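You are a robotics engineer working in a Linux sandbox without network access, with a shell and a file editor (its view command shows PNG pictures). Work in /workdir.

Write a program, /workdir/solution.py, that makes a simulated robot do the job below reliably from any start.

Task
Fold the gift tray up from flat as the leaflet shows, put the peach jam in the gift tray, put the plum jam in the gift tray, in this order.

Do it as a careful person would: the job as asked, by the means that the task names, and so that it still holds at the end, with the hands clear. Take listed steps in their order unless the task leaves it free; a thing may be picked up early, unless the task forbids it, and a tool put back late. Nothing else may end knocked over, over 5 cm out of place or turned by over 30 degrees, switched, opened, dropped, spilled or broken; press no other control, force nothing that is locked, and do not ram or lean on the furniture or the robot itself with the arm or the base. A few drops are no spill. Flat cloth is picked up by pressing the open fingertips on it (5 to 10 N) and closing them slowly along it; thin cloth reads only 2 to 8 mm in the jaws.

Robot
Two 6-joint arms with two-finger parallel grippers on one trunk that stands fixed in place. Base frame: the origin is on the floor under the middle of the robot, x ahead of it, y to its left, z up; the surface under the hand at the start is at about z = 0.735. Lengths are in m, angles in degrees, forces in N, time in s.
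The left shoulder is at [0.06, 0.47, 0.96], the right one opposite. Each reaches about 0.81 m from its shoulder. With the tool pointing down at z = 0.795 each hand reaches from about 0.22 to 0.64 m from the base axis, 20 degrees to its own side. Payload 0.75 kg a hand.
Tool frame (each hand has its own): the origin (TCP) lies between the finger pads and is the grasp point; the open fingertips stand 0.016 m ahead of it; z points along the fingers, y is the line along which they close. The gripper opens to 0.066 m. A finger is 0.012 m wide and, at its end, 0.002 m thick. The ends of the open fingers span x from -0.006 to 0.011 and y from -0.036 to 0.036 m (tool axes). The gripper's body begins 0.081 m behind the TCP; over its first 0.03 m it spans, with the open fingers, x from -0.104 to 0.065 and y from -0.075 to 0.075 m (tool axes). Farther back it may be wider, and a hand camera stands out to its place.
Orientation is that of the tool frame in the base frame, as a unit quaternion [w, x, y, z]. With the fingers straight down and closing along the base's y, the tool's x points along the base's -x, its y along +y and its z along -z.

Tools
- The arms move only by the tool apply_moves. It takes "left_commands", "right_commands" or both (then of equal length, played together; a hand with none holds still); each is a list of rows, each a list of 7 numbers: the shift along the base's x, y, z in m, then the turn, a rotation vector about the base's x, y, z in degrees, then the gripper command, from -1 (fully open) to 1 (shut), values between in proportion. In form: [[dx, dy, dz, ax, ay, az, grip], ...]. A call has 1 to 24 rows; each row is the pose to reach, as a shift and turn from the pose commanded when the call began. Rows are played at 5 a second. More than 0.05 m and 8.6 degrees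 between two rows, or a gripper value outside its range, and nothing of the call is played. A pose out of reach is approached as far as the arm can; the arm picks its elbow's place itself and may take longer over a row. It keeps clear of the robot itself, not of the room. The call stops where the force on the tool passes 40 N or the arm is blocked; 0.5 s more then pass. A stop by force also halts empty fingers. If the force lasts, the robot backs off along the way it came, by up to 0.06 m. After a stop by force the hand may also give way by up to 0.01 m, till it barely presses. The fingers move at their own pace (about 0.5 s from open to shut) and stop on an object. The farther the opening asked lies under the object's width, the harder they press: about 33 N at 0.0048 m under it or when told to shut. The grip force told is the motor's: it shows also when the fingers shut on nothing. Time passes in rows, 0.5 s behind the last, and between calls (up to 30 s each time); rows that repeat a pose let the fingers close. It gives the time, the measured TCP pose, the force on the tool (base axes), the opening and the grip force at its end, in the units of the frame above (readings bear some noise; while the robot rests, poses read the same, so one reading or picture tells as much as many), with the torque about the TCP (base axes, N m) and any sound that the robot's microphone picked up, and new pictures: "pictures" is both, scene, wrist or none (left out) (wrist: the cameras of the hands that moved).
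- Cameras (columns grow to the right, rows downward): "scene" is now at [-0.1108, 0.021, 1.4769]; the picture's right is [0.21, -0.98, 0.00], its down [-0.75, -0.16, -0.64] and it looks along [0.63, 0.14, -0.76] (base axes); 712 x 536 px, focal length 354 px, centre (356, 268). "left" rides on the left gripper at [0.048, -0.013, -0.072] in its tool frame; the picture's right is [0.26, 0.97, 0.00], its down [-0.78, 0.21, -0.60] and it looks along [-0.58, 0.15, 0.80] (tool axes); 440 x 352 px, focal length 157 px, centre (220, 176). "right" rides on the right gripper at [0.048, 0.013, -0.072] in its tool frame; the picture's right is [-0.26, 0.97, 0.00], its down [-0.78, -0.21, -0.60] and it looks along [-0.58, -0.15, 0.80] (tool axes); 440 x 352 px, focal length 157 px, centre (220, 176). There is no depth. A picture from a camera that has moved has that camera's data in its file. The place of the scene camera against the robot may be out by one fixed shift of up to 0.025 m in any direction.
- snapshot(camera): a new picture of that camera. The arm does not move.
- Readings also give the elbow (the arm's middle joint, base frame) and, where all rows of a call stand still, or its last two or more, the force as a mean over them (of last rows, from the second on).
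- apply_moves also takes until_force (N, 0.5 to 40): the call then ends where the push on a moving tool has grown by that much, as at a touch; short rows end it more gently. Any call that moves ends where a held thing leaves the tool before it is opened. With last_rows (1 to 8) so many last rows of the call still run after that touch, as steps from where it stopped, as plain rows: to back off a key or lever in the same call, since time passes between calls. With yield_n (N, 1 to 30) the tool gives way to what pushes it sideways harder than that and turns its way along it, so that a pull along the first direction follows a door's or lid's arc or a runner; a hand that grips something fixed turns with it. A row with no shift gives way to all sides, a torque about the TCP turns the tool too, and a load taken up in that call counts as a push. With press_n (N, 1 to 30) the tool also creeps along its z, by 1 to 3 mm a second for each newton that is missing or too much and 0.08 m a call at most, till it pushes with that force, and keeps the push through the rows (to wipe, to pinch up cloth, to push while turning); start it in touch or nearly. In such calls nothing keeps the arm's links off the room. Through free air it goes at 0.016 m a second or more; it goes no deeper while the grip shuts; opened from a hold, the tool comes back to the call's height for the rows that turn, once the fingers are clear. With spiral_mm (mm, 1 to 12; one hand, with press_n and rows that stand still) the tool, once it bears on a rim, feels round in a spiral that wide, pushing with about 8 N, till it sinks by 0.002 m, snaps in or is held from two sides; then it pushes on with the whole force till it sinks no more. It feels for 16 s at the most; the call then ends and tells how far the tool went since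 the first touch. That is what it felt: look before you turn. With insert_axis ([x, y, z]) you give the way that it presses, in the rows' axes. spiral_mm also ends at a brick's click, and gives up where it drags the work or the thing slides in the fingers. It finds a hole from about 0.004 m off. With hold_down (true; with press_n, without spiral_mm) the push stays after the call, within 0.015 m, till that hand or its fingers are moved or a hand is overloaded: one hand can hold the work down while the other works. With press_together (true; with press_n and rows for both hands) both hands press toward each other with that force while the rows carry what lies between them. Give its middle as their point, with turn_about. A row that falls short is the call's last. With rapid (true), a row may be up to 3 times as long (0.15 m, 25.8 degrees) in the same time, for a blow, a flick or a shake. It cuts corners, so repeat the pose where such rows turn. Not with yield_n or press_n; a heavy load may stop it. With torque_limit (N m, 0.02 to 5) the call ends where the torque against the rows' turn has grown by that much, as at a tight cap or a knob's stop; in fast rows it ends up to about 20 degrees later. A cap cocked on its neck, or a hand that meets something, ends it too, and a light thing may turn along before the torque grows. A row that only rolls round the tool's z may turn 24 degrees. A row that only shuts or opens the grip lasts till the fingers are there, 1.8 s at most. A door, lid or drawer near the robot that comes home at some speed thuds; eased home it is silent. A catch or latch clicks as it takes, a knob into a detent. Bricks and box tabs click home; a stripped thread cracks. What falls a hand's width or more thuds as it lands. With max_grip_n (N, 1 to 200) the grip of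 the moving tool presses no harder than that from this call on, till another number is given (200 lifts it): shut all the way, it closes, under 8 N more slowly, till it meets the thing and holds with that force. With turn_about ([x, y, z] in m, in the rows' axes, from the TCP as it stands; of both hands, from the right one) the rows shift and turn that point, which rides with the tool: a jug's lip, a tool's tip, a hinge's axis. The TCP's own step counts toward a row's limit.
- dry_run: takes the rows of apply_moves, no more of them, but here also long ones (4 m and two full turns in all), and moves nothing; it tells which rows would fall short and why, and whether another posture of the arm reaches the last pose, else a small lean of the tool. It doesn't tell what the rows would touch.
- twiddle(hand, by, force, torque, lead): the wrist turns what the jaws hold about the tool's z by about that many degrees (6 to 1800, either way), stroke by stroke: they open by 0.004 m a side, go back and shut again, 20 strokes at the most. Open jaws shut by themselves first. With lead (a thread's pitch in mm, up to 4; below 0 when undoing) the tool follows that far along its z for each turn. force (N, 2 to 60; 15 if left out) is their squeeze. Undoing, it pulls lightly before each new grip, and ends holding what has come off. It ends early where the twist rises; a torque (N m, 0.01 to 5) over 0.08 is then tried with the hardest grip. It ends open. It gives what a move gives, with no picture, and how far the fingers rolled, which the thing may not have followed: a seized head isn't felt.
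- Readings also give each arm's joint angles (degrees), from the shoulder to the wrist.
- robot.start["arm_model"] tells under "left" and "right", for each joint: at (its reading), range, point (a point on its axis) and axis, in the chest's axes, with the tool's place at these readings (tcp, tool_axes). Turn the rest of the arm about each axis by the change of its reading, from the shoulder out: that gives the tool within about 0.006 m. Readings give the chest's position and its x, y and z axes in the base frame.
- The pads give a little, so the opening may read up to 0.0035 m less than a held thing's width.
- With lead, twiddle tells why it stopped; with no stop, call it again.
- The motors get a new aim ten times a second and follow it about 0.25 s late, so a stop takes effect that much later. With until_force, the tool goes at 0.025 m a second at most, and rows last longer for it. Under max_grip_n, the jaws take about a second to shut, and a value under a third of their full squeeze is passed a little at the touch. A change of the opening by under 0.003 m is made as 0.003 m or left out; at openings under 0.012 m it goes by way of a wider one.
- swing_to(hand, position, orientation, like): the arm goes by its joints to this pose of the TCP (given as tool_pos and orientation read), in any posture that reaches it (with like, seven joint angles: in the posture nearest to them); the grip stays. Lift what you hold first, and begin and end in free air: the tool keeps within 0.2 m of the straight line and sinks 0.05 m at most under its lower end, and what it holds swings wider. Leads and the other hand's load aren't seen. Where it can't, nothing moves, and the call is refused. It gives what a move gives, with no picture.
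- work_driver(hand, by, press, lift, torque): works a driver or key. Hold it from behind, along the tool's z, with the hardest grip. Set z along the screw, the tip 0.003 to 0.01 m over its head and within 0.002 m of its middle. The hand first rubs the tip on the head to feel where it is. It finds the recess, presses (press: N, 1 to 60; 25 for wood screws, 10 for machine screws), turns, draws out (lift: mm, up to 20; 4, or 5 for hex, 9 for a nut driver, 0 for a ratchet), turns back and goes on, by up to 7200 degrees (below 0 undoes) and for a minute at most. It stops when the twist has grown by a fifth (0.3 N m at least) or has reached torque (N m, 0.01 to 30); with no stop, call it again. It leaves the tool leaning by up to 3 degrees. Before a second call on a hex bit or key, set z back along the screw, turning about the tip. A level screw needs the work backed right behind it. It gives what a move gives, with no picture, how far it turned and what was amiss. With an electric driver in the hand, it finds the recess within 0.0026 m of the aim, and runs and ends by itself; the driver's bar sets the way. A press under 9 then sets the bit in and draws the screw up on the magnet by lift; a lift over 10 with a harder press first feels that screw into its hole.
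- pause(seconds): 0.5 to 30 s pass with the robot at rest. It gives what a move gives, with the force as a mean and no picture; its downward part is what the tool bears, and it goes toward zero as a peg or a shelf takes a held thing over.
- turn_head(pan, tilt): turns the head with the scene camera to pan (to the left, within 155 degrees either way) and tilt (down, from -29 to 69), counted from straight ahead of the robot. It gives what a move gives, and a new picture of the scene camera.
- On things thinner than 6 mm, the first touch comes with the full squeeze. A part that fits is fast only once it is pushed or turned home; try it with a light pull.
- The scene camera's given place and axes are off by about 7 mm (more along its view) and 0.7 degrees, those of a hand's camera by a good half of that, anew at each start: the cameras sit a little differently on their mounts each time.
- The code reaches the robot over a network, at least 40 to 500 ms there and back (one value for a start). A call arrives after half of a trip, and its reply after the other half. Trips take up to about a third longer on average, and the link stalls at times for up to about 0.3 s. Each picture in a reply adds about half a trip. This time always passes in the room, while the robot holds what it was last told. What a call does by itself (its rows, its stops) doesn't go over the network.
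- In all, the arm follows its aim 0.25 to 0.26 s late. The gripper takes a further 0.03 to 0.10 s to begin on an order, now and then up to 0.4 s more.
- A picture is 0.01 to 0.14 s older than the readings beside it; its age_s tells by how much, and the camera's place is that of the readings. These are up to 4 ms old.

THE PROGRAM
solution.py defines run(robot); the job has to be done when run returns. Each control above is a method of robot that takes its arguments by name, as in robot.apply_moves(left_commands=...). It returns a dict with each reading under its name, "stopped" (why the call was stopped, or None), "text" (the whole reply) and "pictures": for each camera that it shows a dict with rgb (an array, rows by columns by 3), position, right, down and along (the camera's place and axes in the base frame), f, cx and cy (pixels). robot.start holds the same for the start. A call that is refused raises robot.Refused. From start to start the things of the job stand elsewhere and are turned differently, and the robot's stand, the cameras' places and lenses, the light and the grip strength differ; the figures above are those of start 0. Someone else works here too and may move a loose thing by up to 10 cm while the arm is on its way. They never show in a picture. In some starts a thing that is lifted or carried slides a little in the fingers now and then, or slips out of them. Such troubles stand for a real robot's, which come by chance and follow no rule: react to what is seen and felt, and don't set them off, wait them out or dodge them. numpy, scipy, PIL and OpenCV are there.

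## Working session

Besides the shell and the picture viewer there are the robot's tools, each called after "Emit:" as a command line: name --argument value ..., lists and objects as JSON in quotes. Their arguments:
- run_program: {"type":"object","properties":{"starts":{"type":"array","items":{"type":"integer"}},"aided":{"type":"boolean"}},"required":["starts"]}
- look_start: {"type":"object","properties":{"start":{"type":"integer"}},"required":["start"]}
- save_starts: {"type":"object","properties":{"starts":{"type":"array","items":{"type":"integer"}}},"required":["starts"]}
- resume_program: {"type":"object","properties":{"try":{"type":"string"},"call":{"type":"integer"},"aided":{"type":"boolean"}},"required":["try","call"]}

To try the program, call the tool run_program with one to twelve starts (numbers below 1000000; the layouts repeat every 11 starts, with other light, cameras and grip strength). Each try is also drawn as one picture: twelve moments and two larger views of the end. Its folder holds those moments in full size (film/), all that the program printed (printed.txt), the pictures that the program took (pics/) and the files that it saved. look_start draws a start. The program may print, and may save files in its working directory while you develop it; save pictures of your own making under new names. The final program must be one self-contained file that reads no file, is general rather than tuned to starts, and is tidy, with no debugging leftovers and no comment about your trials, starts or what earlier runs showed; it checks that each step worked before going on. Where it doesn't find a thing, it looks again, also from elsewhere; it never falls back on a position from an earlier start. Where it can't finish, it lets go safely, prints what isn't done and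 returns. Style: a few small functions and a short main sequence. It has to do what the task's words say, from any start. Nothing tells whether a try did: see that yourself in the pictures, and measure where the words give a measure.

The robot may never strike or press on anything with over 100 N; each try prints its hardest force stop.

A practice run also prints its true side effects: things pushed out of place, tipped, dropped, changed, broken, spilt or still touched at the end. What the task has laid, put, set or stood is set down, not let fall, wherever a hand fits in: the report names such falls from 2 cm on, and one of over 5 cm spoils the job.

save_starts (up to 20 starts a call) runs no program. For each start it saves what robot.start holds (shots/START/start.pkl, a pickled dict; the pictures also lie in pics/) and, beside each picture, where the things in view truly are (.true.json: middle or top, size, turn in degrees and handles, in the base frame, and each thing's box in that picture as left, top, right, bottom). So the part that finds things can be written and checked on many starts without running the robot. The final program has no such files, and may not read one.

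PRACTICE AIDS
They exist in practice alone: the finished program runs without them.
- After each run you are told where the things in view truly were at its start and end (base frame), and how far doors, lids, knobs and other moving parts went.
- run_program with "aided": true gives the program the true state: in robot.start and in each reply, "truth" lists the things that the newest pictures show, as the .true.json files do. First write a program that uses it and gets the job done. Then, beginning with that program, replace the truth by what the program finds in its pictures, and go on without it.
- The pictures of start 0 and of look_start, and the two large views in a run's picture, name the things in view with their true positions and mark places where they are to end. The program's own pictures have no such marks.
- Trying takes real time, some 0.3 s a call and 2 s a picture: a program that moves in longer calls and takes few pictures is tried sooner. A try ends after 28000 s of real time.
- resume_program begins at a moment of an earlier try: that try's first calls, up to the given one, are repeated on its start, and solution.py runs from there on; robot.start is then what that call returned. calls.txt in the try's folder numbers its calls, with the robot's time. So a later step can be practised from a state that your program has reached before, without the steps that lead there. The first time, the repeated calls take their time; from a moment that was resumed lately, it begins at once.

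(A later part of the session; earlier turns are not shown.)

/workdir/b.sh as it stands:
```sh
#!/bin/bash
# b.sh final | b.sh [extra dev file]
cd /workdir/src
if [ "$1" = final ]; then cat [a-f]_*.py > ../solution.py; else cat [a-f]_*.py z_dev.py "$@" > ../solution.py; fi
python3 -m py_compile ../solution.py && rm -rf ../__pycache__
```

```bash
cd /workdir; cat src/b_tray.py
```

```text
# ---------------------------------------------------------------- the tray's shape

def mirrored(*half):
    return np.array(half + tuple((x, -y) for x, y in half[::-1]), float)


# The panels' outlines: the first number runs away from the crease, the second along it.
CARD = 0.003
FLOOR = mirrored((-93.2, 56.5), (93.2, 56.5))
LONG_WALL = mirrored((0, 90), (53.5, 90))
EAR_SHAPE = np.array([(0, 3), (47, 4), (52, 7), (52, 36), (27, 50), (0, 51.5)])
END_FLAP = mirrored((0, 58.5), (53.2, 58.5)), mirrored((0, 54.3), (6.7, 54.3)), mirrored((0, 54.2), (51, 51.6))
SLOT = np.array([(84.3, 18), (84.3, 42), (88.9, 42), (88.9, 18)])

# What is estimated: the tray's x, y and heading, its creases' angles, and what is amiss with each camera's pose.
# Walls are named by their side across the tray, ends by their side along it, ears by both.
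POSE, CREASES = [0, 1, 2], slice(3, 15)
WALL = {1: 3, -1: 4}
EAR = {(1, 1): 5, (1, -1): 6, (-1, 1): 7, (-1, -1): 8}
END = {1: [9, 10, 11], -1: [12, 13, 14]}
CAMERA = {"left": slice(15, 21), "right": slice(21, 27), "scene": slice(27, 33)}

PRIED, STANDING, UPRIGHT = 20, 62, 89
FLAP_RAISED, FLAP_LOCKED = (49, 20, 2), (90, 86, 93)
WALL_GUESSES, EAR_GUESSES = range(0, 101, 5), (-60, -45, -30, -15, 40, 60, 80, 95)
FLAP_GUESSES = ((0, 0, 0), (12, 5, 2), (25, 10, 0), (37, 15, 0), FLAP_RAISED, (52, 40, 15), (52, 55, 30), (55, 58, 55),
                (65, 65, 45), (75, 80, 50), FLAP_LOCKED)


def bent(away, normal, angle):
    c, s = cos_sin(angle)
    return c * away + s * normal, c * normal - s * away


def panels(state):
    """For each panel: origin, axis away from its crease, axis along it, inner normal and outline."""
    along, across, middle = heading(state[2]), heading(state[2] + 90), vec(state[0], state[1], TABLE + CARD / 2)
    found = [(middle, along, across, UP, FLOOR)]
    for side in WALL:
        origin = middle + side * across * 0.0565
        away, normal = bent(side * across, UP, state[WALL[side]])
        found.append((origin, away, along, normal, LONG_WALL))
        for end in END:
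            ear_away, ear_normal = bent(end * along, normal, state[EAR[end, side]])
            found.append((origin + end * along * 0.09, ear_away, away, ear_normal, EAR_SHAPE))
    for end in END:
        origin, away, normal = middle + end * along * 0.0932, end * along, UP
        for crease, outline in zip(END[end], END_FLAP):
            away, normal = bent(away, normal, state[crease])
            found.append((origin, away, across, normal, outline))
            origin = origin + away * outline[1, 0] / 1000
    return found


def edge_samples():
    """Points on the panels' edges: panel, place (2), direction of the edge (2), outward normal (2), on a slot."""
    loops = [(k, panel[4], False) for k, panel in enumerate(panels(np.zeros(15)))]
    loops += [(0, SLOT * corner, True) for corner in EAR]
    samples = []
    for panel, outline, slot in loops:
        for p, q in zip(outline, np.roll(outline, -1, 0)):
            tangent = (q - p) / norm(q - p)
            normal = vec(tangent[1], -tangent[0])
            normal *= np.sign(normal @ (p - outline.mean(0))) * (-1 if slot else 1)
            if not slot or norm(q - p) > 6:
                samples += [(panel, *(p + s * tangent), *tangent, *normal, slot)
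                            for s in np.arange(2.5, norm(q - p) - 2, 4)]
    return np.array(samples)


EDGES = edge_samples()


def panel_frames(state):
    return np.array([panel[:4] for panel in panels(state)])


def on_card(frames, samples, face, shift=0):
    """The samples' places in the base frame, on the given face of the card."""
    frame, xy = frames[samples[:, 0].astype(int)], samples[:, 1:3] + shift
    origin, away, along, normal = np.swapaxes(frame, 0, 1)
    return origin + (xy[:, :1] * away + xy[:, 1:] * along) / 1000 + face[:, None] * normal * CARD / 2


# ---------------------------------------------------------------- cameras

def project(camera, points):
    ray = points - camera["position"]
    depth = np.maximum(ray @ camera["along"], 0.01)
    flat = np.stack([ray @ camera["right"], ray @ camera["down"]], -1) / depth[..., None]
    return camera["f"] * flat + vec(camera["cx"], camera["cy"]) - 0.5


def pixel_grid(view):
    return np.moveaxis(np.indices(view["rgb"].shape[:2])[::-1], 0, -1)


def back_project(camera, pixels, z):
    flat = (pixels + 0.5 - vec(camera["cx"], camera["cy"])) / camera["f"]
    ray = flat[..., :1] * camera["right"] + flat[..., 1:] * camera["down"] + camera["along"]
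    return camera["position"] + ray * (z - camera["position"][2]) / np.minimum(ray[..., 2:], -1e-3)


def displaced(camera, change, about=None):
    """The camera shifted by change[:3] and turned by change[3:]."""
    turn, about = turned(change[3:]), camera["position"] if about is None else about
    return dict(camera, position=about + change[:3] + turn @ (camera["position"] - about),
                **{axis: turn @ camera[axis] for axis in ("right", "down", "along")})


def corrected(view, estimate):
    change = estimate[CAMERA[view["name"]]]
    if view["name"] == "scene":
        return displaced(view, change)
    change = view["jacobian"] @ change
    return displaced(view, np.r_[np.radians(change[:3]), change[3:]], view["tcp"])


def sample(image, pixels):
    return ndimage.map_coordinates(image, [pixels[..., 1], pixels[..., 0]], order=1, mode="nearest")


def hull_mask(camera, points):
    """The pixels that a convex body covers."""
    mask = np.zeros(camera["rgb"].shape[:2], "u1")
    if ((points - camera["position"]) @ camera["along"]).min() > 0.01:
        cv2.fillConvexPoly(mask, cv2.convexHull(np.round(project(camera, points) * 16).astype("i4")), 1, shift=4)
    return mask.view(bool)


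# In the tool frame: the outline of an open fingertip, and the corners of a shut finger.
FINGER = np.array([(0.0109, 0.0403, 0.001), (0.008, 0.033, 0.016), (-0.002, 0.033, 0.016), (-0.0048, 0.033, 0.001)])
FINGER_BODY = np.array([(0.003 + x * half_width, y, z) for x in (-1, 1) for half_width, thickness, z in
                        ((0.0055, 0.001, 0.0165), (0.017, 0.032, -0.045)) for y in (-0.0005, thickness)])


def finger_mask(view, arm):
    (place, axes), corners = arm.read_pose(), FINGER_BODY + (0, arm.width() / 2000, 0)
    return hull_mask(view, place + corners @ axes.T) | hull_mask(view, place + corners * (1, -1, 1) @ axes.T)


def finger_edges(camera):
    """Pixels on the outline of the open fingertips, and its normals there."""
    pixels, normals = [], []
    for side in (1, -1):
        corners = project(camera, FINGER * [1, side, 1])
        for a, b in zip(corners, corners[1:]):
            normal = vec(b[1] - a[1], a[0] - b[0]) / norm(b - a)
            pixels += [a + t * (b - a) for t in np.linspace(0.2, 0.8, 7)]
            normals += [normal * np.sign(normal @ (a - corners.mean(0)))] * 7
    return np.array(pixels), np.array(normals)


def find_mount(picture, arm):
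    """How a hand camera truly sits in the tool frame, told from the dark open fingertips in its picture."""
    place, axes = arm.read_pose()
    camera = dict(picture, position=(picture["position"] - place) @ axes,
                  **{axis: picture[axis] @ axes for axis in ("right", "down", "along")})
    light = cv2.GaussianBlur(picture["rgb"].max(2).astype("f4"), (0, 0), 0.7)
    capped = np.minimum(cv2.GaussianBlur(light, (0, 0), 1.0), 110)
    shifts = np.mgrid[-16:16.1:1.5, -16:16.1:1.5].reshape(2, -1).T / 1000
    depth, guesses = (FINGER.mean(0) * [1, 0, 1] - camera["position"]) @ camera["along"], []
    for ahead in np.arange(-0.018, 0.0181, 0.003):
        pixels, normals = finger_edges(displaced(camera, np.r_[ahead * camera["along"], 0, 0, 0]))
        pixels = pixels - (shifts * camera["f"] / (depth - ahead))[:, None]
        score = (sample(capped, pixels + 2.5 * normals) - 2 * sample(capped, pixels - 2.5 * normals)).mean(1)
        score -= (np.square(shifts).sum(1) + ahead ** 2) / 0.005 ** 2
        right, down = shifts[score.argmax()]
        shift = ahead * camera["along"] + right * camera["right"] + down * camera["down"]
        guesses.append((score.max(), *shift, 0, 0, 0))

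    def misses(change, seen, normals):
        off_edge = ((finger_edges(displaced(camera, change))[0] - seen) * normals).sum(1)
        return np.r_[off_edge, change[:3] / 0.005, change[3:] / 0.4]

    mount = np.array(max(guesses)[1:])
    for reach in (4, 3, 2):
        (pixels, normals), along = finger_edges(displaced(camera, mount)), np.arange(-reach - 1, reach + 1.01, 0.5)
        rise = np.maximum(np.gradient(sample(light, pixels[:, None] + along[:, None] * normals[:, None]), axis=1), 0)
        rise = np.where(rise > 0.5 * rise.max(1, keepdims=True), rise, 0) ** 2
        seen = pixels + normals * (rise @ along / (rise.sum(1) + 1e-9))[:, None]
        mount = least_squares(misses, mount, args=(seen, normals), loss="soft_l1", f_scale=0.7,
                              x_scale=[0.001] * 3 + [0.5] * 3).x
    return mount


# ---------------------------------------------------------------- seeing the tray

def colour_maps(rgb):
    """Maps that tell the red card from the table; `vote` is 1 on card, -1 off it, and 0 on what is dark or grey."""
    red, green, blue = np.moveaxis(cv2.GaussianBlur(rgb.astype("f4"), (0, 0), 0.6), 2, 0)
    washed_out = (red > 190) & (red - green > 3 * abs(green - blue) + 25)
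    ratio = (red - green) / (red + green + 8)
    cast = np.median(np.r_[ratio[(ratio < 0.3) & (green > 1.2 * blue + 15)] - 0.14, 0])    # told from the wood
    ratio += 0.2 * washed_out - 0.8 * cast
    lit = red * ((red > 1.3 * blue) | (red > 170))
    vote = ((ratio > 0.36) & (lit > 45)).astype("f4") - ((ratio < 0.3) & (lit > 55))
    return dict(redness=red - 1.9 * green + 0.45 * blue, ratio=ratio, lit=lit, vote=vote)


def fill(mask, camera, corners):
    """Draw the part of a convex polygon that lies before the camera."""
    depth = (corners - camera["position"]) @ camera["along"] - 0.015
    if depth.min() < 0:
        kept = []
        for p, q, d, e in zip(corners, np.roll(corners, -1, 0), depth, np.roll(depth, -1)):
            kept += [p] * int(d >= 0) + ([p + (q - p) * d / (d - e)] if d * e < 0 else [])
        corners = np.array(kept)
    if len(corners):
        cv2.fillConvexPoly(mask, np.round(project(camera, corners) * 16).astype("i4"), 1, shift=4)


def silhouettes(views, estimate):
    faces = [origin + (outline[:, :1] * away + outline[:, 1:] * along) / 1000
             for origin, away, along, _, outline in panels(estimate)]
    for view in views:
        camera, mask = corrected(view, estimate), np.zeros(view["vote"].shape, "u1")
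        for corners in faces:
            fill(mask, camera, corners)
        yield view, mask.view(bool)


def overlap(views, estimate):
    """Roughly how many cm2 of the modelled tray look like card, less those that do not."""
    return sum(view["vote"][mask].sum() * view["pixel_area"] for view, mask in silhouettes(views, estimate))


def hidden(camera, state, points, own):
    """Whether the rays to these points meet another panel than their own."""
    rays, met = points - camera["position"], np.zeros(len(points), bool)
    for k, (origin, away, along, normal, outline) in enumerate(panels(state)):
        origin = origin + normal * CARD / 2 * np.sign((camera["position"] - origin) @ normal)
        t = (origin - camera["position"]) @ normal / (rays @ normal + 1e-12)
        hit, edge = 1000 * (camera["position"] + t[:, None] * rays - origin), np.roll(outline, -1, 0) - outline
        inside = (edge[:, 0] * ((hit @ along)[:, None] - outline[:, 1])
                  - edge[:, 1] * ((hit @ away)[:, None] - outline[:, 0])) / norm(edge, axis=1)
        met |= ((inside > -0.3).all(1) | (inside < 0.3).all(1)) & (t > 0) & (own != k)
    return met


def outline_points(camera, state, reach):
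    """The edge samples that lie on the tray's outline in a picture, with their face, pixel and outward normal."""
    frames = panel_frames(state)
    frame = frames[EDGES[:, 0].astype(int)]
    face = np.sign(((camera["position"] - frame[:, 0]) * frame[:, 3]).sum(1))
    points = on_card(frames, EDGES, face)
    pixels = project(camera, points)
    tangent, outward = (project(camera, on_card(frames, EDGES, face, EDGES[:, k:k + 2])) - pixels for k in (3, 5))
    normals = tangent[:, ::-1] * [1, -1] / (norm(tangent, axis=1, keepdims=True) + 1e-9)
    scale = (normals * outward).sum(1)
    shown = ((pixels > 3) & (pixels < np.array(camera["lit"].shape[::-1]) - 4)).all(1)
    shown &= (points - camera["position"]) @ camera["along"] > 0.02
    shown &= np.where(EDGES[:, 7], (abs(scale) > 0.55) & (reach < 4), abs(scale) > 0.08)
    for gap in (1, 3, 6):
        shown &= ~hidden(camera, state, on_card(frames, EDGES, face, gap * EDGES[:, 5:7]), EDGES[:, 0])
    return EDGES[shown], face[shown], pixels[shown], (normals * np.sign(scale)[:, None])[shown]


def match_edges(camera, state, reach):
    """Pair the outline's points with where the card's edge is seen, up to `reach` pixels along their normals."""
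    samples, face, pixels, normals = outline_points(camera, state, reach)
    along = np.arange(-reach - 2.5, reach + 2.51, 0.5)
    lines = pixels[:, None] + along[:, None] * normals[:, None]
    redness, ratio, lit = (sample(camera[k], lines) for k in ("redness", "ratio", "lit"))
    card, other, at = (ratio > 0.36) & (lit > 45), (ratio < 0.3) & (lit > 55), np.arange(5, len(along) - 5)
    edge = card[:, at - 3] & card[:, at - 5] & ~card[:, at + 3]
    edge &= other[:, at + 3] | other[:, at + 5] | (samples[:, 7:] > 0)
    score = edge * (redness[:, at - 1] - redness[:, at + 1]) / (1 + (along[at] / reach) ** 2)
    found, near = score.max(1) > 8, at[score.argmax(1)][:, None] + np.arange(-3, 4)
    fall = np.maximum(np.take_along_axis(redness, near - 1, 1) - np.take_along_axis(redness, near + 1, 1), 0) ** 2
    offset = (fall * along[near]).sum(1) / (fall.sum(1) + 1e-9)
    return samples[found], face[found], (pixels + offset[:, None] * normals)[found], normals[found]


def agreement(views, estimate):
    """The shares of the modelled tray's area and outline that look as they should, of all that is lit."""
    area, sides = [], []
    for view, mask in silhouettes(views, estimate):
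        pixels, normals = outline_points(corrected(view, estimate), estimate, 4)[2:]
        area += list(view["vote"][ndimage.binary_erosion(mask)] * view["pixel_area"])
        sides += zip(sample(view["vote"], pixels - 2 * normals), -sample(view["vote"], pixels + 2 * normals))
    lit = [min(pair) > 0 for pair in sides if min(np.abs(pair)) > 0.5]
    return np.clip(area, 0, None).sum() / (np.abs(area).sum() + 1e-9), sum(lit) / max(len(lit), 60)


def climb(score, start, steps):
    """Pattern search for a higher score, along the entries that have a step."""
    best, moves = score(start), np.diag(steps)[steps > 0]
    for scale in (1, 0.5, 0.25):
        for _ in range(8):
            before = best
            for move in np.r_[moves, -moves] * scale:
                if (value := score(start + move)) > best:
                    start, best = start + move, value
            if best == before:
                break
    return start


class Belief:
    """A Gaussian estimate of the tray, of the joints' offsets and of the scene camera's error."""

    # For each entry: how unsure it is at first, how near the edge fit needs it, and the step for its derivative.
    SPREAD = np.r_[0.1, 0.1, 30, [0.3] * 12, [0.5, 0.6, 0.6, 2.5, 2.5, 3.5] * 2, [0.012] * 3, [0.7] * 3]
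    FINE = np.r_[0.003, 0.003, 1.5, [4] * 12, [1.5] * 12, [np.inf] * 6]
    NUDGE = np.r_[1e-4, 1e-4, [0.05] * 13, [0.02] * 12, [1e-4] * 3, [0.02] * 3]

    def __init__(self):
        self.mean = np.zeros(33)
        self.cov = np.diag(self.SPREAD ** 2)
        self.unsure = {}
        self.bar = vec(0.85, 0.75)    # the agreement that views must reach; it eases where they keep falling short

    def loosen(self, entries, spread):
        entries = np.r_[entries]
        self.cov[entries, entries] += np.square(spread)

    def expect(self, entries, values, spread, others=()):
        """These entries have changed: likely to `values`, else to one of `others`."""
        self.mean[entries] = values
        self.loosen(entries, spread)
        if len(others):
            self.unsure[tuple(np.r_[entries])] = others

    def doubt(self, entries, others):
        self.expect(entries, self.mean[entries], 5, others)

    def doubt_creases(self):
        for group, guesses in (WALL, WALL_GUESSES), (EAR, EAR_GUESSES), (END, FLAP_GUESSES):
            for entries in group.values():
                self.doubt(entries, guesses)

    def rough_fit(self, views):
        """Bring what is uncertain near enough for the edges to be matched, by the silhouette alone."""
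        prior, estimate, spread = self.mean.copy(), self.mean.copy(), np.sqrt(np.diag(self.cov))
        steps = np.where(spread > self.FINE, np.minimum(spread, 4 * self.FINE), 0)
        for _ in range(2 if self.unsure else 1):
            for entries, others in self.unsure.items():
                entries, guesses = list(entries), np.tile(estimate, (len(others) + 1, 1))
                guesses[:, entries] = np.r_[[self.mean[entries]], np.reshape(others, (len(others), -1))]
                estimate = guesses[np.argmax([overlap(views, x) + 3 * (k == 0) for k, x in enumerate(guesses)])]
                prior[entries] = estimate[entries]
            estimate = climb(lambda x: overlap(views, x) - 0.3 * np.square((x - prior) / spread).sum(), estimate, steps)
        return prior, estimate

    def fine_fit(self, views, prior, estimate):
        """Robust Gauss-Newton fit of the model's outline to the card's edges."""
        weight = np.linalg.inv(self.cov)
        free = np.r_[(slice(15), *(CAMERA[view["name"]] for view in views))]
        for widest in (10, 6, 4, 3, 2.5):
            reaches = [max(2.5, widest * (0.4 if view["name"] == "scene" else 1)) for view in views]
            pairs = [match_edges(corrected(view, estimate), estimate, reach) for view, reach in zip(views, reaches)]
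            reach = np.repeat(reaches, [len(pair[0]) for pair in pairs])

            def misses(x):
                frames = panel_frames(x)
                return np.concatenate([
                    ((project(corrected(view, x), on_card(frames, samples, face)) - seen) * normals).sum(1)
                    for view, (samples, face, seen, normals) in zip(views, pairs)])

            miss, slope, step = misses(estimate), np.zeros((len(reach), 33)), np.zeros(33)
            for k in free:
                slope[:, k] = (misses(estimate + np.diag(self.NUDGE)[k]) - miss) / self.NUDGE[k]
            for strictness in (1.5, 2.5, 4, 4):
                trust = 1 / (1 + ((miss + slope @ step) * strictness / reach) ** 2) / np.maximum(reach / 2, 1.5) ** 2
                information = slope.T * trust @ slope + weight
                step = -np.linalg.solve(information, slope.T * trust @ miss + weight @ (estimate - prior))
            estimate = estimate + step
        return estimate, np.linalg.inv(information)

    def update(self, views):
        """Take in the views, if the tray shows in them about as believed; one view alone settles no crease."""
        for _ in range(2):
            mean, cov = self.fine_fit(views, *self.rough_fit(views))
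            if (agreement(views, mean) > self.bar).all():
                break
            self.loosen(CREASES, 6)
        else:
            self.bar = np.maximum(self.bar - 0.015, (0.73, 0.63))
            return False
        self.mean, self.cov = mean, cov
        if len(views) > 1:
            self.unsure = {}
        for entries in self.unsure:
            self.loosen(entries, 5)
        return True

    def search(self, view):
        """Look for the tray anywhere on the table before the robot."""
        places = back_project(corrected(view, self.mean), pixel_grid(view), TABLE)
        near = (places[..., 0] > 0.15) & (places[..., 0] < 0.85) & (abs(places[..., 1]) < 0.55)
        labels = ndimage.label(ndimage.binary_closing((view["vote"] > 0) & near))[0]
        card = labels == 1 + np.bincount(labels.ravel(), minlength=2)[1:].argmax()
        if card.sum() * view["pixel_area"] < 80:
            return False
        guesses = [np.r_[places[card].mean(0)[:2], self.mean[2] + turn, self.mean[3:]] for turn in range(-90, 90, 15)]
        guesses = [climb(lambda x: overlap([view], x), guess, np.r_[0.02, 0.02, 6, np.zeros(30)])
                   for guess in sorted(guesses, key=lambda x: -overlap([view], x))[:3]]
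        self.expect(POSE, max(guesses, key=lambda x: overlap([view], x))[POSE], (0.02, 0.02, 5))
        return self.update([view])
```

```bash
cd /workdir; ./b.sh final; wc -l solution.py; awk 'length > 120' solution.py | wc -l; grep -n -i -E "truth|pickle|open\(|dbg|debug|TODO|start [0-9]|run [0-9]|trial" solution.py; python3 -m pyflakes solution.py 2>&1 | head; cp solution.py dev/final_v2.py; cat sum.sh
```

```text
1452 solution.py
0
python3.13: No module named pyflakes
#!/bin/bash
# sum.sh prefix: one line of key numbers per run
python3 - "$@" <<'PY'
import sys,glob,re
for p in sys.argv[1:]:
  for d in sorted(glob.glob('/workdir/runs/%s*'%p)):
    L=open(d+'/dbg.txt').read().split('\n'); out=[]
    def g(l,*k): return ' '.join((re.search(re.escape(x)+r':-?\d+',l) or [x+':0'])[0] for x in k)
    for i,l in enumerate(L):
        if re.search(r'overfold_wall \[ *25 +-?1[01]\d +80',l): out.append(g(l,'w-','e--') if ' r ' in l else g(l,'w+','e++'))
        if re.search(r'roll_flap \[ *-?82',l): out.append('roll '+g(l,'w+',*(('t-','i-') if ' l ' in l else ('t+','i+'))))
        if 'click' in l: out.append('CLICK@'+L[i+1].split()[2])
        if l.startswith('STEP') and re.search('shove|carry|ears',l): out.append(l.split()[2][:5].replace('fold_','ears'))
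        if l.startswith('TROUBLE') and 'fold_tray' not in l: out.append('!!'+l.split()[1]+':'+next(x for x in L[i-1::-1] if re.match(r'  #\d+ [lr] ',x)).split()[2]+':'+' '.join(l.split()[3:10]))
    print(d.split('/')[-1],'|'.join(out))
PY
```

Emit:
run_program --starts '[902638,635064,624527,98002,970017,655638,526213,39453,948714,711918,386693]'

```text
start 902638: the program ran to its end; ended at 649 s after 306 calls; force stops 0; side effects: none; picture: runs/120_start902638/film.png
truly, at the start (base frame, m): gift tray middle [0.42, -0.012, 0.736], turned -66.0 degrees; peach jam middle [0.559, 0.241, 0.782], turned 71.0 degrees; gift tray inside top [0.423, -0.01, 0.738], turned -66.0 degrees; plum jam middle [0.461, 0.292, 0.782], turned 51.0 degrees; gift tray front wall middle [0.344, -0.047, 0.736], turned to -0.0 degrees (shut 90.0, open 0.0); gift tray right front ear middle [0.393, -0.15, 0.736], turned to -0.0 degrees (shut 90.0, open 0.0); gift tray left front ear middle [0.298, 0.058, 0.736], turned to -0.0 degrees (shut 90.0, open 0.0); small jam board middle [0.51, 0.267, 0.741], turned 63.0 degrees; gift tray right outer wall middle [0.469, -0.121, 0.736], turned to 0.0 degrees (shut 90.0, open 0.0); gift tray left outer wall middle [0.37, 0.097, 0.736], turned to 0.0 degrees (shut 90.0, open 0.0); gift tray back wall middle [0.495, 0.022, 0.736], turned to -0.0 degrees (shut 90.0, open 0.0); gift tray right wall top middle [0.482, -0.148, 0.736], turned to -0.0 degrees (shut 90.0, open 0.0); gift tray left wall top middle [0.358, 0.124, 0.736], turned to -0.0 degrees (shut 90.0, open 0.0); gift tray right inner wall middle [0.494, -0.175, 0.736], turned to -0.0 degrees (shut 90.0, open 0.0); gift tray right back ear middle [0.542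, -0.083, 0.736], turned to -0.0 degrees (shut 90.0, open 0.0); gift tray left inner wall middle [0.345, 0.151, 0.736], turned to -0.0 degrees (shut 90.0, open 0.0)
truly, at the end (base frame, m): gift tray middle [0.349, -0.04, 0.736], turned -88.0 degrees; peach jam middle [0.353, -0.08, 0.773], turned 33.0 degrees; gift tray inside top [0.353, -0.04, 0.738], turned -88.0 degrees; plum jam middle [0.346, 0.001, 0.773], turned 17.0 degrees; small jam board middle [0.51, 0.267, 0.741], turned 63.0 degrees; gift tray right wall top middle [0.352, -0.13, 0.79], turned to 88.8 degrees (shut 90.0, open 0.0); gift tray right outer wall middle [0.353, -0.134, 0.763], turned to 89.5 degrees (shut 90.0, open 0.0); gift tray right inner wall middle [0.352, -0.127, 0.764], turned to 90.5 degrees (shut 90.0, open 0.0); gift tray right front ear middle [0.321, -0.132, 0.762], turned to 89.5 degrees (shut 90.0, open 0.0); gift tray left wall top middle [0.345, 0.05, 0.79], turned to 87.2 degrees (shut 90.0, open 0.0); gift tray left outer wall middle [0.345, 0.053, 0.763], turned to 89.5 degrees (shut 90.0, open 0.0); gift tray left inner wall middle [0.345, 0.046, 0.764], turned to 92.0 degrees (shut 90.0, open 0.0); gift tray back wall middle [0.406, -0.038, 0.763], turned to 89.4 degrees (shut 90.0, open 0.0)
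truly, parts that move: gift tray front wall turns from 90 (shut) to 0 (open) degrees: -0 at the start, -0 to 158.3 on the way, 90.2 at the end; gift tray right front ear turns from 90 (shut) to 0 (open) degrees: -0 at the start, -70.1 to 141.8 on the way, 89.5 at the end; gift tray left front ear turns from 90 (shut) to 0 (open) degrees: -0 at the start, -70.1 to 141.6 on the way, 89.5 at the end; gift tray right outer wall turns from 90 (shut) to 0 (open) degrees: 0 at the start, 0 to 90.5 on the way, 89.5 at the end; gift tray left outer wall turns from 90 (shut) to 0 (open) degrees: 0 at the start, 0 to 90.5 on the way, 89.5 at the end; gift tray back wall turns from 90 (shut) to 0 (open) degrees: -0 at the start, -0 to 147.9 on the way, 89.4 at the end; gift tray right wall top turns from 90 (shut) to 0 (open) degrees: -0 at the start, -0.1 to 99.3 on the way, 88.8 at the end; gift tray left wall top turns from 90 (shut) to 0 (open) degrees: -0 at the start, -0 to 99 on the way, 87.2 at the end
All done.

start 635064: the program ran to its end; ended at 653 s after 308 calls; force stops 1, the hardest at 40 N; side effects: none; picture: runs/120_start635064/film.png
truly, at the start (base frame, m): gift tray middle [0.464, -0.081, 0.736], turned -64.0 degrees; peach jam middle [0.624, 0.245, 0.782], turned 102.0 degrees; gift tray inside top [0.468, -0.08, 0.738], turned -64.0 degrees; plum jam middle [0.515, 0.237, 0.782], turned 82.0 degrees; gift tray front wall middle [0.389, -0.118, 0.736], turned to -0.0 degrees (shut 90.0, open 0.0); gift tray left front ear middle [0.341, -0.014, 0.736], turned to -0.0 degrees (shut 90.0, open 0.0); gift tray left outer wall middle [0.412, 0.027, 0.736], turned to 0.0 degrees (shut 90.0, open 0.0); gift tray left wall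 top middle [0.399, 0.053, 0.736], turned to -0.0 degrees (shut 90.0, open 0.0); gift tray right front ear middle [0.44, -0.22, 0.736], turned to -0.0 degrees (shut 90.0, open 0.0); gift tray left inner wall middle [0.386, 0.08, 0.736], turned to -0.0 degrees (shut 90.0, open 0.0); gift tray back wall middle [0.539, -0.045, 0.736], turned to -0.0 degrees (shut 90.0, open 0.0); gift tray right outer wall middle [0.516, -0.189, 0.736], turned to 0.0 degrees (shut 90.0, open 0.0); gift tray left back ear middle [0.488, 0.057, 0.736], turned to 0.0 degrees (shut 90.0, open 0.0); gift tray right wall top middle [0.529, -0.216, 0.736], turned to -0.0 degrees (shut 90.0, open 0.0); gift tray right back ear middle [0.588, -0.149, 0.736], turned to -0.0 degrees (shut 90.0, open 0.0); gift tray right inner wall middle [0.542, -0.243, 0.736], turned to -0.0 degrees (shut 90.0, open 0.0)
truly, at the end (base frame, m): gift tray middle [0.349, -0.05, 0.736], turned -90.0 degrees; peach jam middle [0.348, -0.086, 0.773], turned 61.0 degrees; gift tray inside top [0.353, -0.05, 0.738], turned -90.0 degrees; plum jam middle [0.349, -0.009, 0.773], turned 50.0 degrees; gift tray right wall top middle [0.349, -0.14, 0.79], turned to 87.9 degrees (shut 90.0, open 0.0); gift tray right outer wall middle [0.349, -0.143, 0.763], turned to 89.5 degrees (shut 90.0, open 0.0); gift tray right inner wall middle [0.349, -0.136, 0.764], turned to 91.3 degrees (shut 90.0, open 0.0); gift tray right front ear middle [0.317, -0.14, 0.762], turned to 89.5 degrees (shut 90.0, open 0.0); small jam board middle [0.57, 0.241, 0.741], turned 94.0 degrees; gift tray left wall top middle [0.348, 0.041, 0.79], turned to 87.5 degrees (shut 90.0, open 0.0); gift tray back wall middle [0.406, -0.049, 0.763],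 turned to 89.4 degrees (shut 90.0, open 0.0); gift tray left outer wall middle [0.348, 0.044, 0.763], turned to 89.5 degrees (shut 90.0, open 0.0); gift tray front wall middle [0.292, -0.05, 0.763], turned to 89.8 degrees (shut 90.0, open 0.0); gift tray left inner wall middle [0.348, 0.037, 0.764], turned to 91.7 degrees (shut 90.0, open 0.0)
truly, parts that move: gift tray front wall turns from 90 (shut) to 0 (open) degrees: -0 at the start, -0 to 158.7 on the way, 89.8 at the end; gift tray left front ear turns from 90 (shut) to 0 (open) degrees: -0 at the start, -71.5 to 139.7 on the way, 89.5 at the end; gift tray left outer wall turns from 90 (shut) to 0 (open) degrees: 0 at the start, 0 to 90.5 on the way, 89.5 at the end; gift tray left wall top turns from 90 (shut) to 0 (open) degrees: -0 at the start, -0.1 to 99.3 on the way, 87.5 at the end; gift tray right front ear turns from 90 (shut) to 0 (open) degrees: -0 at the start, -71.5 to 136.7 on the way, 89.5 at the end; gift tray left inner wall turns from 90 (shut) to 0 (open) degrees: -0 at the start, -0 to 109.3 on the way, 91.7 at the end; gift tray back wall turns from 90 (shut) to 0 (open) degrees: -0 at the start, -0 to 148.6 on the way, 89.4 at the end; gift tray right outer wall turns from 90 (shut) to 0 (open) degrees: 0 at the start, 0 to 90.5 on the way, 89.5 at the end
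Beginning anew: stopped in row 4 (left hand): the force on the tool passed its limit at 40 N (the readings are from after the stop); the commanded pose is now the measured one
All done.

start 624527: the program ran to its end; ended at 540 s after 280 calls; force stops 0; side effects: none; picture: runs/120_start624527/film.png
truly, at the start (base frame, m): gift tray middle [0.418, -0.121, 0.736], turned 35.0 degrees; peach jam middle [0.396, 0.23, 0.782], turned -37.0 degrees; gift tray inside top [0.416, -0.118, 0.738], turned 35.0 degrees; plum jam middle [0.475, 0.308, 0.782], turned -57.0 degrees; gift tray back wall middle [0.37, -0.053, 0.736], turned to -0.0 degrees (shut 90.0, open 0.0); gift tray left back ear middle [0.278, -0.12, 0.736], turned to 0.0 degrees (shut 90.0, open 0.0); gift tray left outer wall middle [0.32, -0.19, 0.736], turned to 0.0 degrees (shut 90.0, open 0.0); gift tray left wall top middle [0.296, -0.207, 0.736], turned to -0.0 degrees (shut 90.0, open 0.0); gift tray left inner wall middle [0.272, -0.224, 0.736], turned to -0.0 degrees (shut 90.0, open 0.0); gift tray right back ear middle [0.465, 0.012, 0.736], turned to -0.0 degrees (shut 90.0, open 0.0); gift tray front wall middle [0.466, -0.189, 0.736], turned to -0.0 degrees (shut 90.0, open 0.0); gift tray left front ear middle [0.372, -0.254, 0.736], turned to -0.0 degrees (shut 90.0, open 0.0); gift tray right outer wall middle [0.516, -0.051, 0.736], turned to 0.0 degrees (shut 90.0, open 0.0); gift tray right wall top middle [0.541, -0.034, 0.736], turned to -0.0 degrees (shut 90.0, open 0.0); gift tray right front ear middle [0.559, -0.121, 0.736], turned to -0.0 degrees (shut 90.0, open 0.0); small jam board middle [0.436, 0.269, 0.741], turned -45.0 degrees
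truly, at the end (base frame, m): gift tray middle [0.354, -0.048, 0.736], turned -90.0 degrees; peach jam middle [0.356, -0.085, 0.773], turned -64.0 degrees; gift tray inside top [0.358, -0.048, 0.738], turned -90.0 degrees; plum jam middle [0.355, -0.01, 0.773], turned -94.0 degrees; small jam board middle [0.435, 0.269, 0.741], turned -45.0 degrees; gift tray right wall top middle [0.354, -0.138, 0.79], turned to 86.1 degrees (shut 90.0, open 0.0); gift tray right outer wall middle [0.354, -0.142, 0.763], turned to 89.5 degrees (shut 90.0, open 0.0); gift tray right inner wall middle [0.354, -0.135, 0.764], turned to 93.1 degrees (shut 90.0, open 0.0); gift tray right front ear middle [0.322, -0.138, 0.762], turned to 89.5 degrees (shut 90.0, open 0.0); gift tray left wall top middle [0.355, 0.042, 0.789], turned to 90.5 degrees (shut 90.0, open 0.0); gift tray left outer wall middle [0.355, 0.045, 0.763], turned to 89.5 degrees (shut 90.0, open 0.0); gift tray back wall middle [0.411, -0.048, 0.763], turned to 89.4 degrees (shut 90.0, open 0.0); gift tray front wall middle [0.298, -0.048, 0.763], turned to 90.2 degrees (shut 90.0, open 0.0); gift tray left inner wall middle [0.355, 0.038, 0.763], turned to 88.7 degrees (shut 90.0, open 0.0)
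truly, parts that move: gift tray back wall turns from 90 (shut) to 0 (open) degrees: -0 at the start, -0 to 158.3 on the way, 89.4 at the end; gift tray left back ear turns from 90 (shut) to 0 (open) degrees: 0 at the start, -70 to 147 on the way, 89.5 at the end; gift tray left outer wall turns from 90 (shut) to 0 (open) degrees: 0 at the start, 0 to 90.5 on the way, 89.5 at the end; gift tray left wall top turns from 90 (shut) to 0 (open) degrees: -0 at the start, -0 to 99.4 on the way, 90.5 at the end; gift tray left inner wall turns from 90 (shut) to 0 (open) degrees: -0 at the start, -0 to 99.3 on the way, 88.7 at the end; gift tray right back ear turns from 90 (shut) to 0 (open) degrees: -0 at the start, -70 to 145.6 on the way, 89.5 at the end; gift tray front wall turns from 90 (shut) to 0 (open) degrees: -0 at the start, -0 to 149.2 on the way, 90.2 at the end; gift tray left front ear turns from 90 (shut) to 0 (open) degrees: -0 at the start, -37.6 to 135.6 on the way, 89.5 at the end
All done.

start 98002: the program ran to its end; ended at 625 s after 312 calls; force stops 0; side effects: none; picture: runs/120_start98002/film.png
truly, at the start (base frame, m): gift tray middle [0.482, -0.06, 0.736], turned -79.0 degrees; peach jam middle [0.546, 0.294, 0.782], turned 128.0 degrees; gift tray inside top [0.486, -0.059, 0.738], turned -79.0 degrees; plum jam middle [0.451, 0.239, 0.782], turned 108.0 degrees; gift tray front wall middle [0.401, -0.076, 0.736], turned to -0.0 degrees (shut 90.0, open 0.0); gift tray right front ear middle [0.424, -0.188, 0.736], turned to -0.0 degrees (shut 90.0, open 0.0); gift tray left front ear middle [0.38, 0.037, 0.736], turned to -0.0 degrees (shut 90.0, open 0.0); gift tray right outer wall middle [0.505, -0.178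, 0.736], turned to 0.0 degrees (shut 90.0, open 0.0); gift tray right wall top middle [0.511, -0.207, 0.736], turned to -0.0 degrees (shut 90.0, open 0.0); gift tray left outer wall middle [0.459, 0.058, 0.736], turned to 0.0 degrees (shut 90.0, open 0.0); gift tray left inner wall middle [0.448, 0.116, 0.736], turned to -0.0 degrees (shut 90.0, open 0.0); small jam board middle [0.499, 0.266, 0.741], turned 120.0 degrees; gift tray right inner wall middle [0.517, -0.236, 0.736], turned to -0.0 degrees (shut 90.0, open 0.0); gift tray left wall top middle [0.453, 0.087, 0.736], turned to -0.0 degrees (shut 90.0, open 0.0); gift tray back wall middle [0.564, -0.044, 0.736], turned to -0.0 degrees (shut 90.0, open 0.0); gift tray right back ear middle [0.584, -0.157, 0.736], turned to -0.0 degrees (shut 90.0, open 0.0)
truly, at the end (base frame, m): gift tray middle [0.352, -0.049, 0.736], turned -90.0 degrees; peach jam middle [0.352, -0.089, 0.773], turned 86.0 degrees; gift tray inside top [0.356, -0.049, 0.738], turned -90.0 degrees; plum jam middle [0.35, -0.01, 0.773], turned 80.0 degrees; small jam board middle [0.499, 0.266, 0.741], turned 120.0 degrees; gift tray right wall top middle [0.352, -0.139, 0.79], turned to 88.3 degrees (shut 90.0, open 0.0); gift tray right outer wall middle [0.352, -0.142, 0.763], turned to 89.5 degrees (shut 90.0, open 0.0); gift tray right inner wall middle [0.352, -0.135, 0.764], turned to 91.0 degrees (shut 90.0, open 0.0); gift tray right front ear middle [0.321, -0.139, 0.762], turned to 89.5 degrees (shut 90.0, open 0.0); gift tray left wall top middle [0.352, 0.042, 0.79], turned to 87.1 degrees (shut 90.0, open 0.0); gift tray left outer wall middle [0.352, 0.045, 0.763], turned to 89.5 degrees (shut 90.0, open 0.0); gift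 tray back wall middle [0.409, -0.048, 0.763], turned to 89.4 degrees (shut 90.0, open 0.0); gift tray front wall middle [0.296, -0.049, 0.763], turned to 90.1 degrees (shut 90.0, open 0.0); gift tray left inner wall middle [0.352, 0.038, 0.764], turned to 92.1 degrees (shut 90.0, open 0.0)
truly, parts that move: gift tray front wall turns from 90 (shut) to 0 (open) degrees: -0 at the start, -0 to 159.5 on the way, 90.1 at the end; gift tray right front ear turns from 90 (shut) to 0 (open) degrees: -0 at the start, -74.2 to 137.7 on the way, 89.5 at the end; gift tray left front ear turns from 90 (shut) to 0 (open) degrees: -0 at the start, -74.2 to 139.8 on the way, 89.5 at the end; gift tray right outer wall turns from 90 (shut) to 0 (open) degrees: 0 at the start, 0 to 90.5 on the way, 89.5 at the end; gift tray right wall top turns from 90 (shut) to 0 (open) degrees: -0 at the start, -0 to 99.3 on the way, 88.3 at the end; gift tray left outer wall turns from 90 (shut) to 0 (open) degrees: 0 at the start, 0 to 90.5 on the way, 89.5 at the end; gift tray left inner wall turns from 90 (shut) to 0 (open) degrees: -0 at the start, -0 to 108 on the way, 92.1 at the end; gift tray right inner wall turns from 90 (shut) to 0 (open) degrees: -0 at the start, -0 to 109 on the way, 91 at the end
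All done.

start 970017: the program ran to its end; ended at 613 s after 306 calls; force stops 0; side effects: none; picture: runs/120_start970017/film.png
truly, at the start (base frame, m): gift tray middle [0.496, -0.041, 0.736], turned -59.0 degrees; peach jam middle [0.385, 0.29, 0.782], turned -121.0 degrees; gift tray inside top [0.5, -0.039, 0.738], turned -59.0 degrees; plum jam middle [0.47, 0.22, 0.782], turned -141.0 degrees; gift tray left front ear middle [0.367, 0.015, 0.736], turned to -0.0 degrees (shut 90.0, open 0.0); gift tray front wall middle [0.425, -0.084, 0.736], turned to -0.0 degrees (shut 90.0, open 0.0); small jam board middle [0.428, 0.255, 0.741], turned -129.0 degrees; gift tray left outer wall middle [0.435, 0.062, 0.736], turned to 0.0 degrees (shut 90.0, open 0.0); gift tray left inner wall middle [0.404, 0.113, 0.736], turned to -0.0 degrees (shut 90.0, open 0.0); gift tray left wall top middle [0.419, 0.087, 0.736], turned to -0.0 degrees (shut 90.0, open 0.0); gift tray right front ear middle [0.485, -0.181, 0.736], turned to -0.0 degrees (shut 90.0, open 0.0); gift tray left back ear middle [0.508, 0.099, 0.736], turned to 0.0 degrees (shut 90.0, open 0.0); gift tray back wall middle [0.568, 0.002, 0.736], turned to -0.0 degrees (shut 90.0, open 0.0); gift tray right outer wall middle [0.558, -0.144, 0.736], turned to 0.0 degrees (shut 90.0, open 0.0); gift tray right wall top middle [0.573, -0.17, 0.736], turned to -0.0 degrees (shut 90.0, open 0.0); gift tray right back ear middle [0.625, -0.097, 0.736], turned to -0.0 degrees (shut 90.0, open 0.0)
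truly, at the end (base frame, m): gift tray middle [0.346, -0.048, 0.736], turned -91.0 degrees; peach jam middle [0.344, -0.084, 0.773], turned -154.0 degrees; gift tray inside top [0.35, -0.048, 0.738], turned -91.0 degrees; plum jam middle [0.345, -0.013, 0.773], turned -169.0 degrees; small jam board middle [0.428, 0.255, 0.741], turned -129.0 degrees; gift tray right wall top middle [0.344, -0.139, 0.79], turned to 86.1 degrees (shut 90.0, open 0.0); gift tray right outer wall middle [0.344, -0.142, 0.763], turned to 89.5 degrees (shut 90.0, open 0.0); gift tray right inner wall middle [0.344, -0.135, 0.764], turned to 93.1 degrees (shut 90.0, open 0.0); gift tray right front ear middle [0.313, -0.138, 0.762], turned to 89.5 degrees (shut 90.0, open 0.0); gift tray left wall top middle [0.347, 0.042, 0.79], turned to 87.7 degrees (shut 90.0, open 0.0); gift tray back wall middle [0.403, -0.049, 0.763], turned to 89.4 degrees (shut 90.0, open 0.0); gift tray left outer wall middle [0.347, 0.045, 0.763], turned to 89.5 degrees (shut 90.0, open 0.0); gift tray front wall middle [0.289, -0.047, 0.763], turned to 90.1 degrees (shut 90.0, open 0.0); gift tray left inner wall middle [0.347, 0.038, 0.764], turned to 91.5 degrees (shut 90.0, open 0.0)
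truly, parts that move: gift tray left front ear turns from 90 (shut) to 0 (open) degrees: -0 at the start, -74.1 to 139.6 on the way, 89.5 at the end; gift tray front wall turns from 90 (shut) to 0 (open) degrees: -0 at the start, -0 to 159.5 on the way, 90.1 at the end; gift tray left outer wall turns from 90 (shut) to 0 (open) degrees: 0 at the start, 0 to 90.5 on the way, 89.5 at the end; gift tray left inner wall turns from 90 (shut) to 0 (open) degrees: -0 at the start, -0 to 108.6 on the way, 91.5 at the end; gift tray left wall top turns from 90 (shut) to 0 (open) degrees: -0 at the start, -0 to 99.1 on the way, 87.7 at the end; gift tray right front ear turns from 90 (shut) to 0 (open) degrees: -0 at the start, -74.1 to 138 on the way, 89.5 at the end; gift tray left back ear turns from 90 (shut) to 0 (open) degrees: 0 at the start, -73.4 to 145.5 on the way, 89.5 at the end; gift tray back wall turns from 90 (shut) to 0 (open) degrees: -0 at the start, -0 to 159.3 on the way, 89.4 at the end
All done.

start 655638: the program ran to its end; ended at 623 s after 282 calls; force stops 1, the hardest at 40 N; side effects: none; picture: runs/120_start655638/film.png
truly, at the start (base frame, m): gift tray middle [0.441, -0.145, 0.736], turned 56.0 degrees; peach jam middle [0.42, 0.238, 0.782], turned -74.0 degrees; gift tray inside top [0.438, -0.143, 0.738], turned 56.0 degrees; plum jam middle [0.529, 0.253, 0.782], turned -94.0 degrees; gift tray back wall middle [0.373, -0.098, 0.736], turned to -0.0 degrees (shut 90.0, open 0.0); gift tray left back ear middle [0.309, -0.194, 0.736], turned to 0.0 degrees (shut 90.0, open 0.0); gift tray left outer wall middle [0.374, -0.244, 0.736], turned to 0.0 degrees (shut 90.0, open 0.0); gift tray left wall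 top middle [0.357, -0.269, 0.736], turned to -0.0 degrees (shut 90.0, open 0.0); gift tray left inner wall middle [0.341, -0.293, 0.736], turned to -0.0 degrees (shut 90.0, open 0.0); gift tray right back ear middle [0.438, -0.004, 0.736], turned to -0.0 degrees (shut 90.0, open 0.0); gift tray front wall middle [0.51, -0.192, 0.736], turned to -0.0 degrees (shut 90.0, open 0.0); gift tray left front ear middle [0.445, -0.286, 0.736], turned to -0.0 degrees (shut 90.0, open 0.0); gift tray right outer wall middle [0.509, -0.046, 0.736], turned to 0.0 degrees (shut 90.0, open 0.0); gift tray right wall top middle [0.526, -0.021, 0.736], turned to -0.0 degrees (shut 90.0, open 0.0); gift tray right front ear middle [0.573, -0.096, 0.736], turned to -0.0 degrees (shut 90.0, open 0.0); gift tray right inner wall middle [0.542, 0.003, 0.736], turned to -0.0 degrees (shut 90.0, open 0.0)
truly, at the end (base frame, m): gift tray middle [0.347, -0.046, 0.736], turned -89.0 degrees; peach jam middle [0.352, -0.081, 0.773], turned -104.0 degrees; gift tray inside top [0.351, -0.046, 0.738], turned -89.0 degrees; plum jam middle [0.349, -0.007, 0.773], turned -127.0 degrees; small jam board middle [0.475, 0.245, 0.741], turned -82.0 degrees; gift tray right wall top middle [0.348, -0.137, 0.79], turned to 86.1 degrees (shut 90.0, open 0.0); gift tray right outer wall middle [0.348, -0.14, 0.763], turned to 89.5 degrees (shut 90.0, open 0.0); gift tray right inner wall middle [0.348, -0.133, 0.764], turned to 93.1 degrees (shut 90.0, open 0.0); gift tray right front ear middle [0.316, -0.137, 0.761], turned to 89.5 degrees (shut 90.0, open 0.0); gift tray left wall top middle [0.345, 0.044, 0.789], turned to 89.0 degrees (shut 90.0, open 0.0); gift tray left outer wall middle [0.345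, 0.047, 0.763], turned to 89.5 degrees (shut 90.0, open 0.0); gift tray back wall middle [0.403, -0.046, 0.763], turned to 89.4 degrees (shut 90.0, open 0.0); gift tray left inner wall middle [0.345, 0.04, 0.764], turned to 90.2 degrees (shut 90.0, open 0.0); gift tray front wall middle [0.29, -0.047, 0.763], turned to 90.3 degrees (shut 90.0, open 0.0)
truly, parts that move: gift tray back wall turns from 90 (shut) to 0 (open) degrees: -0 at the start, -0 to 159.5 on the way, 89.4 at the end; gift tray left back ear turns from 90 (shut) to 0 (open) degrees: 0 at the start, -74 to 147.4 on the way, 89.5 at the end; gift tray left outer wall turns from 90 (shut) to 0 (open) degrees: 0 at the start, 0 to 90.5 on the way, 89.5 at the end; gift tray left wall top turns from 90 (shut) to 0 (open) degrees: -0 at the start, -0.1 to 99.5 on the way, 89 at the end; gift tray left inner wall turns from 90 (shut) to 0 (open) degrees: -0 at the start, -0 to 100 on the way, 90.2 at the end; gift tray right back ear turns from 90 (shut) to 0 (open) degrees: -0 at the start, -74 to 145.1 on the way, 89.5 at the end; gift tray front wall turns from 90 (shut) to 0 (open) degrees: -0 at the start, -0 to 157.5 on the way, 90.3 at the end; gift tray left front ear turns from 90 (shut) to 0 (open) degrees: -0 at the start, -67.5 to 138 on the way, 89.5 at the end
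Beginning anew: stopped in row 2 (left hand): the force on the tool passed its limit at 40 N (the readings are from after the stop); the commanded pose is now the measured one
All done.

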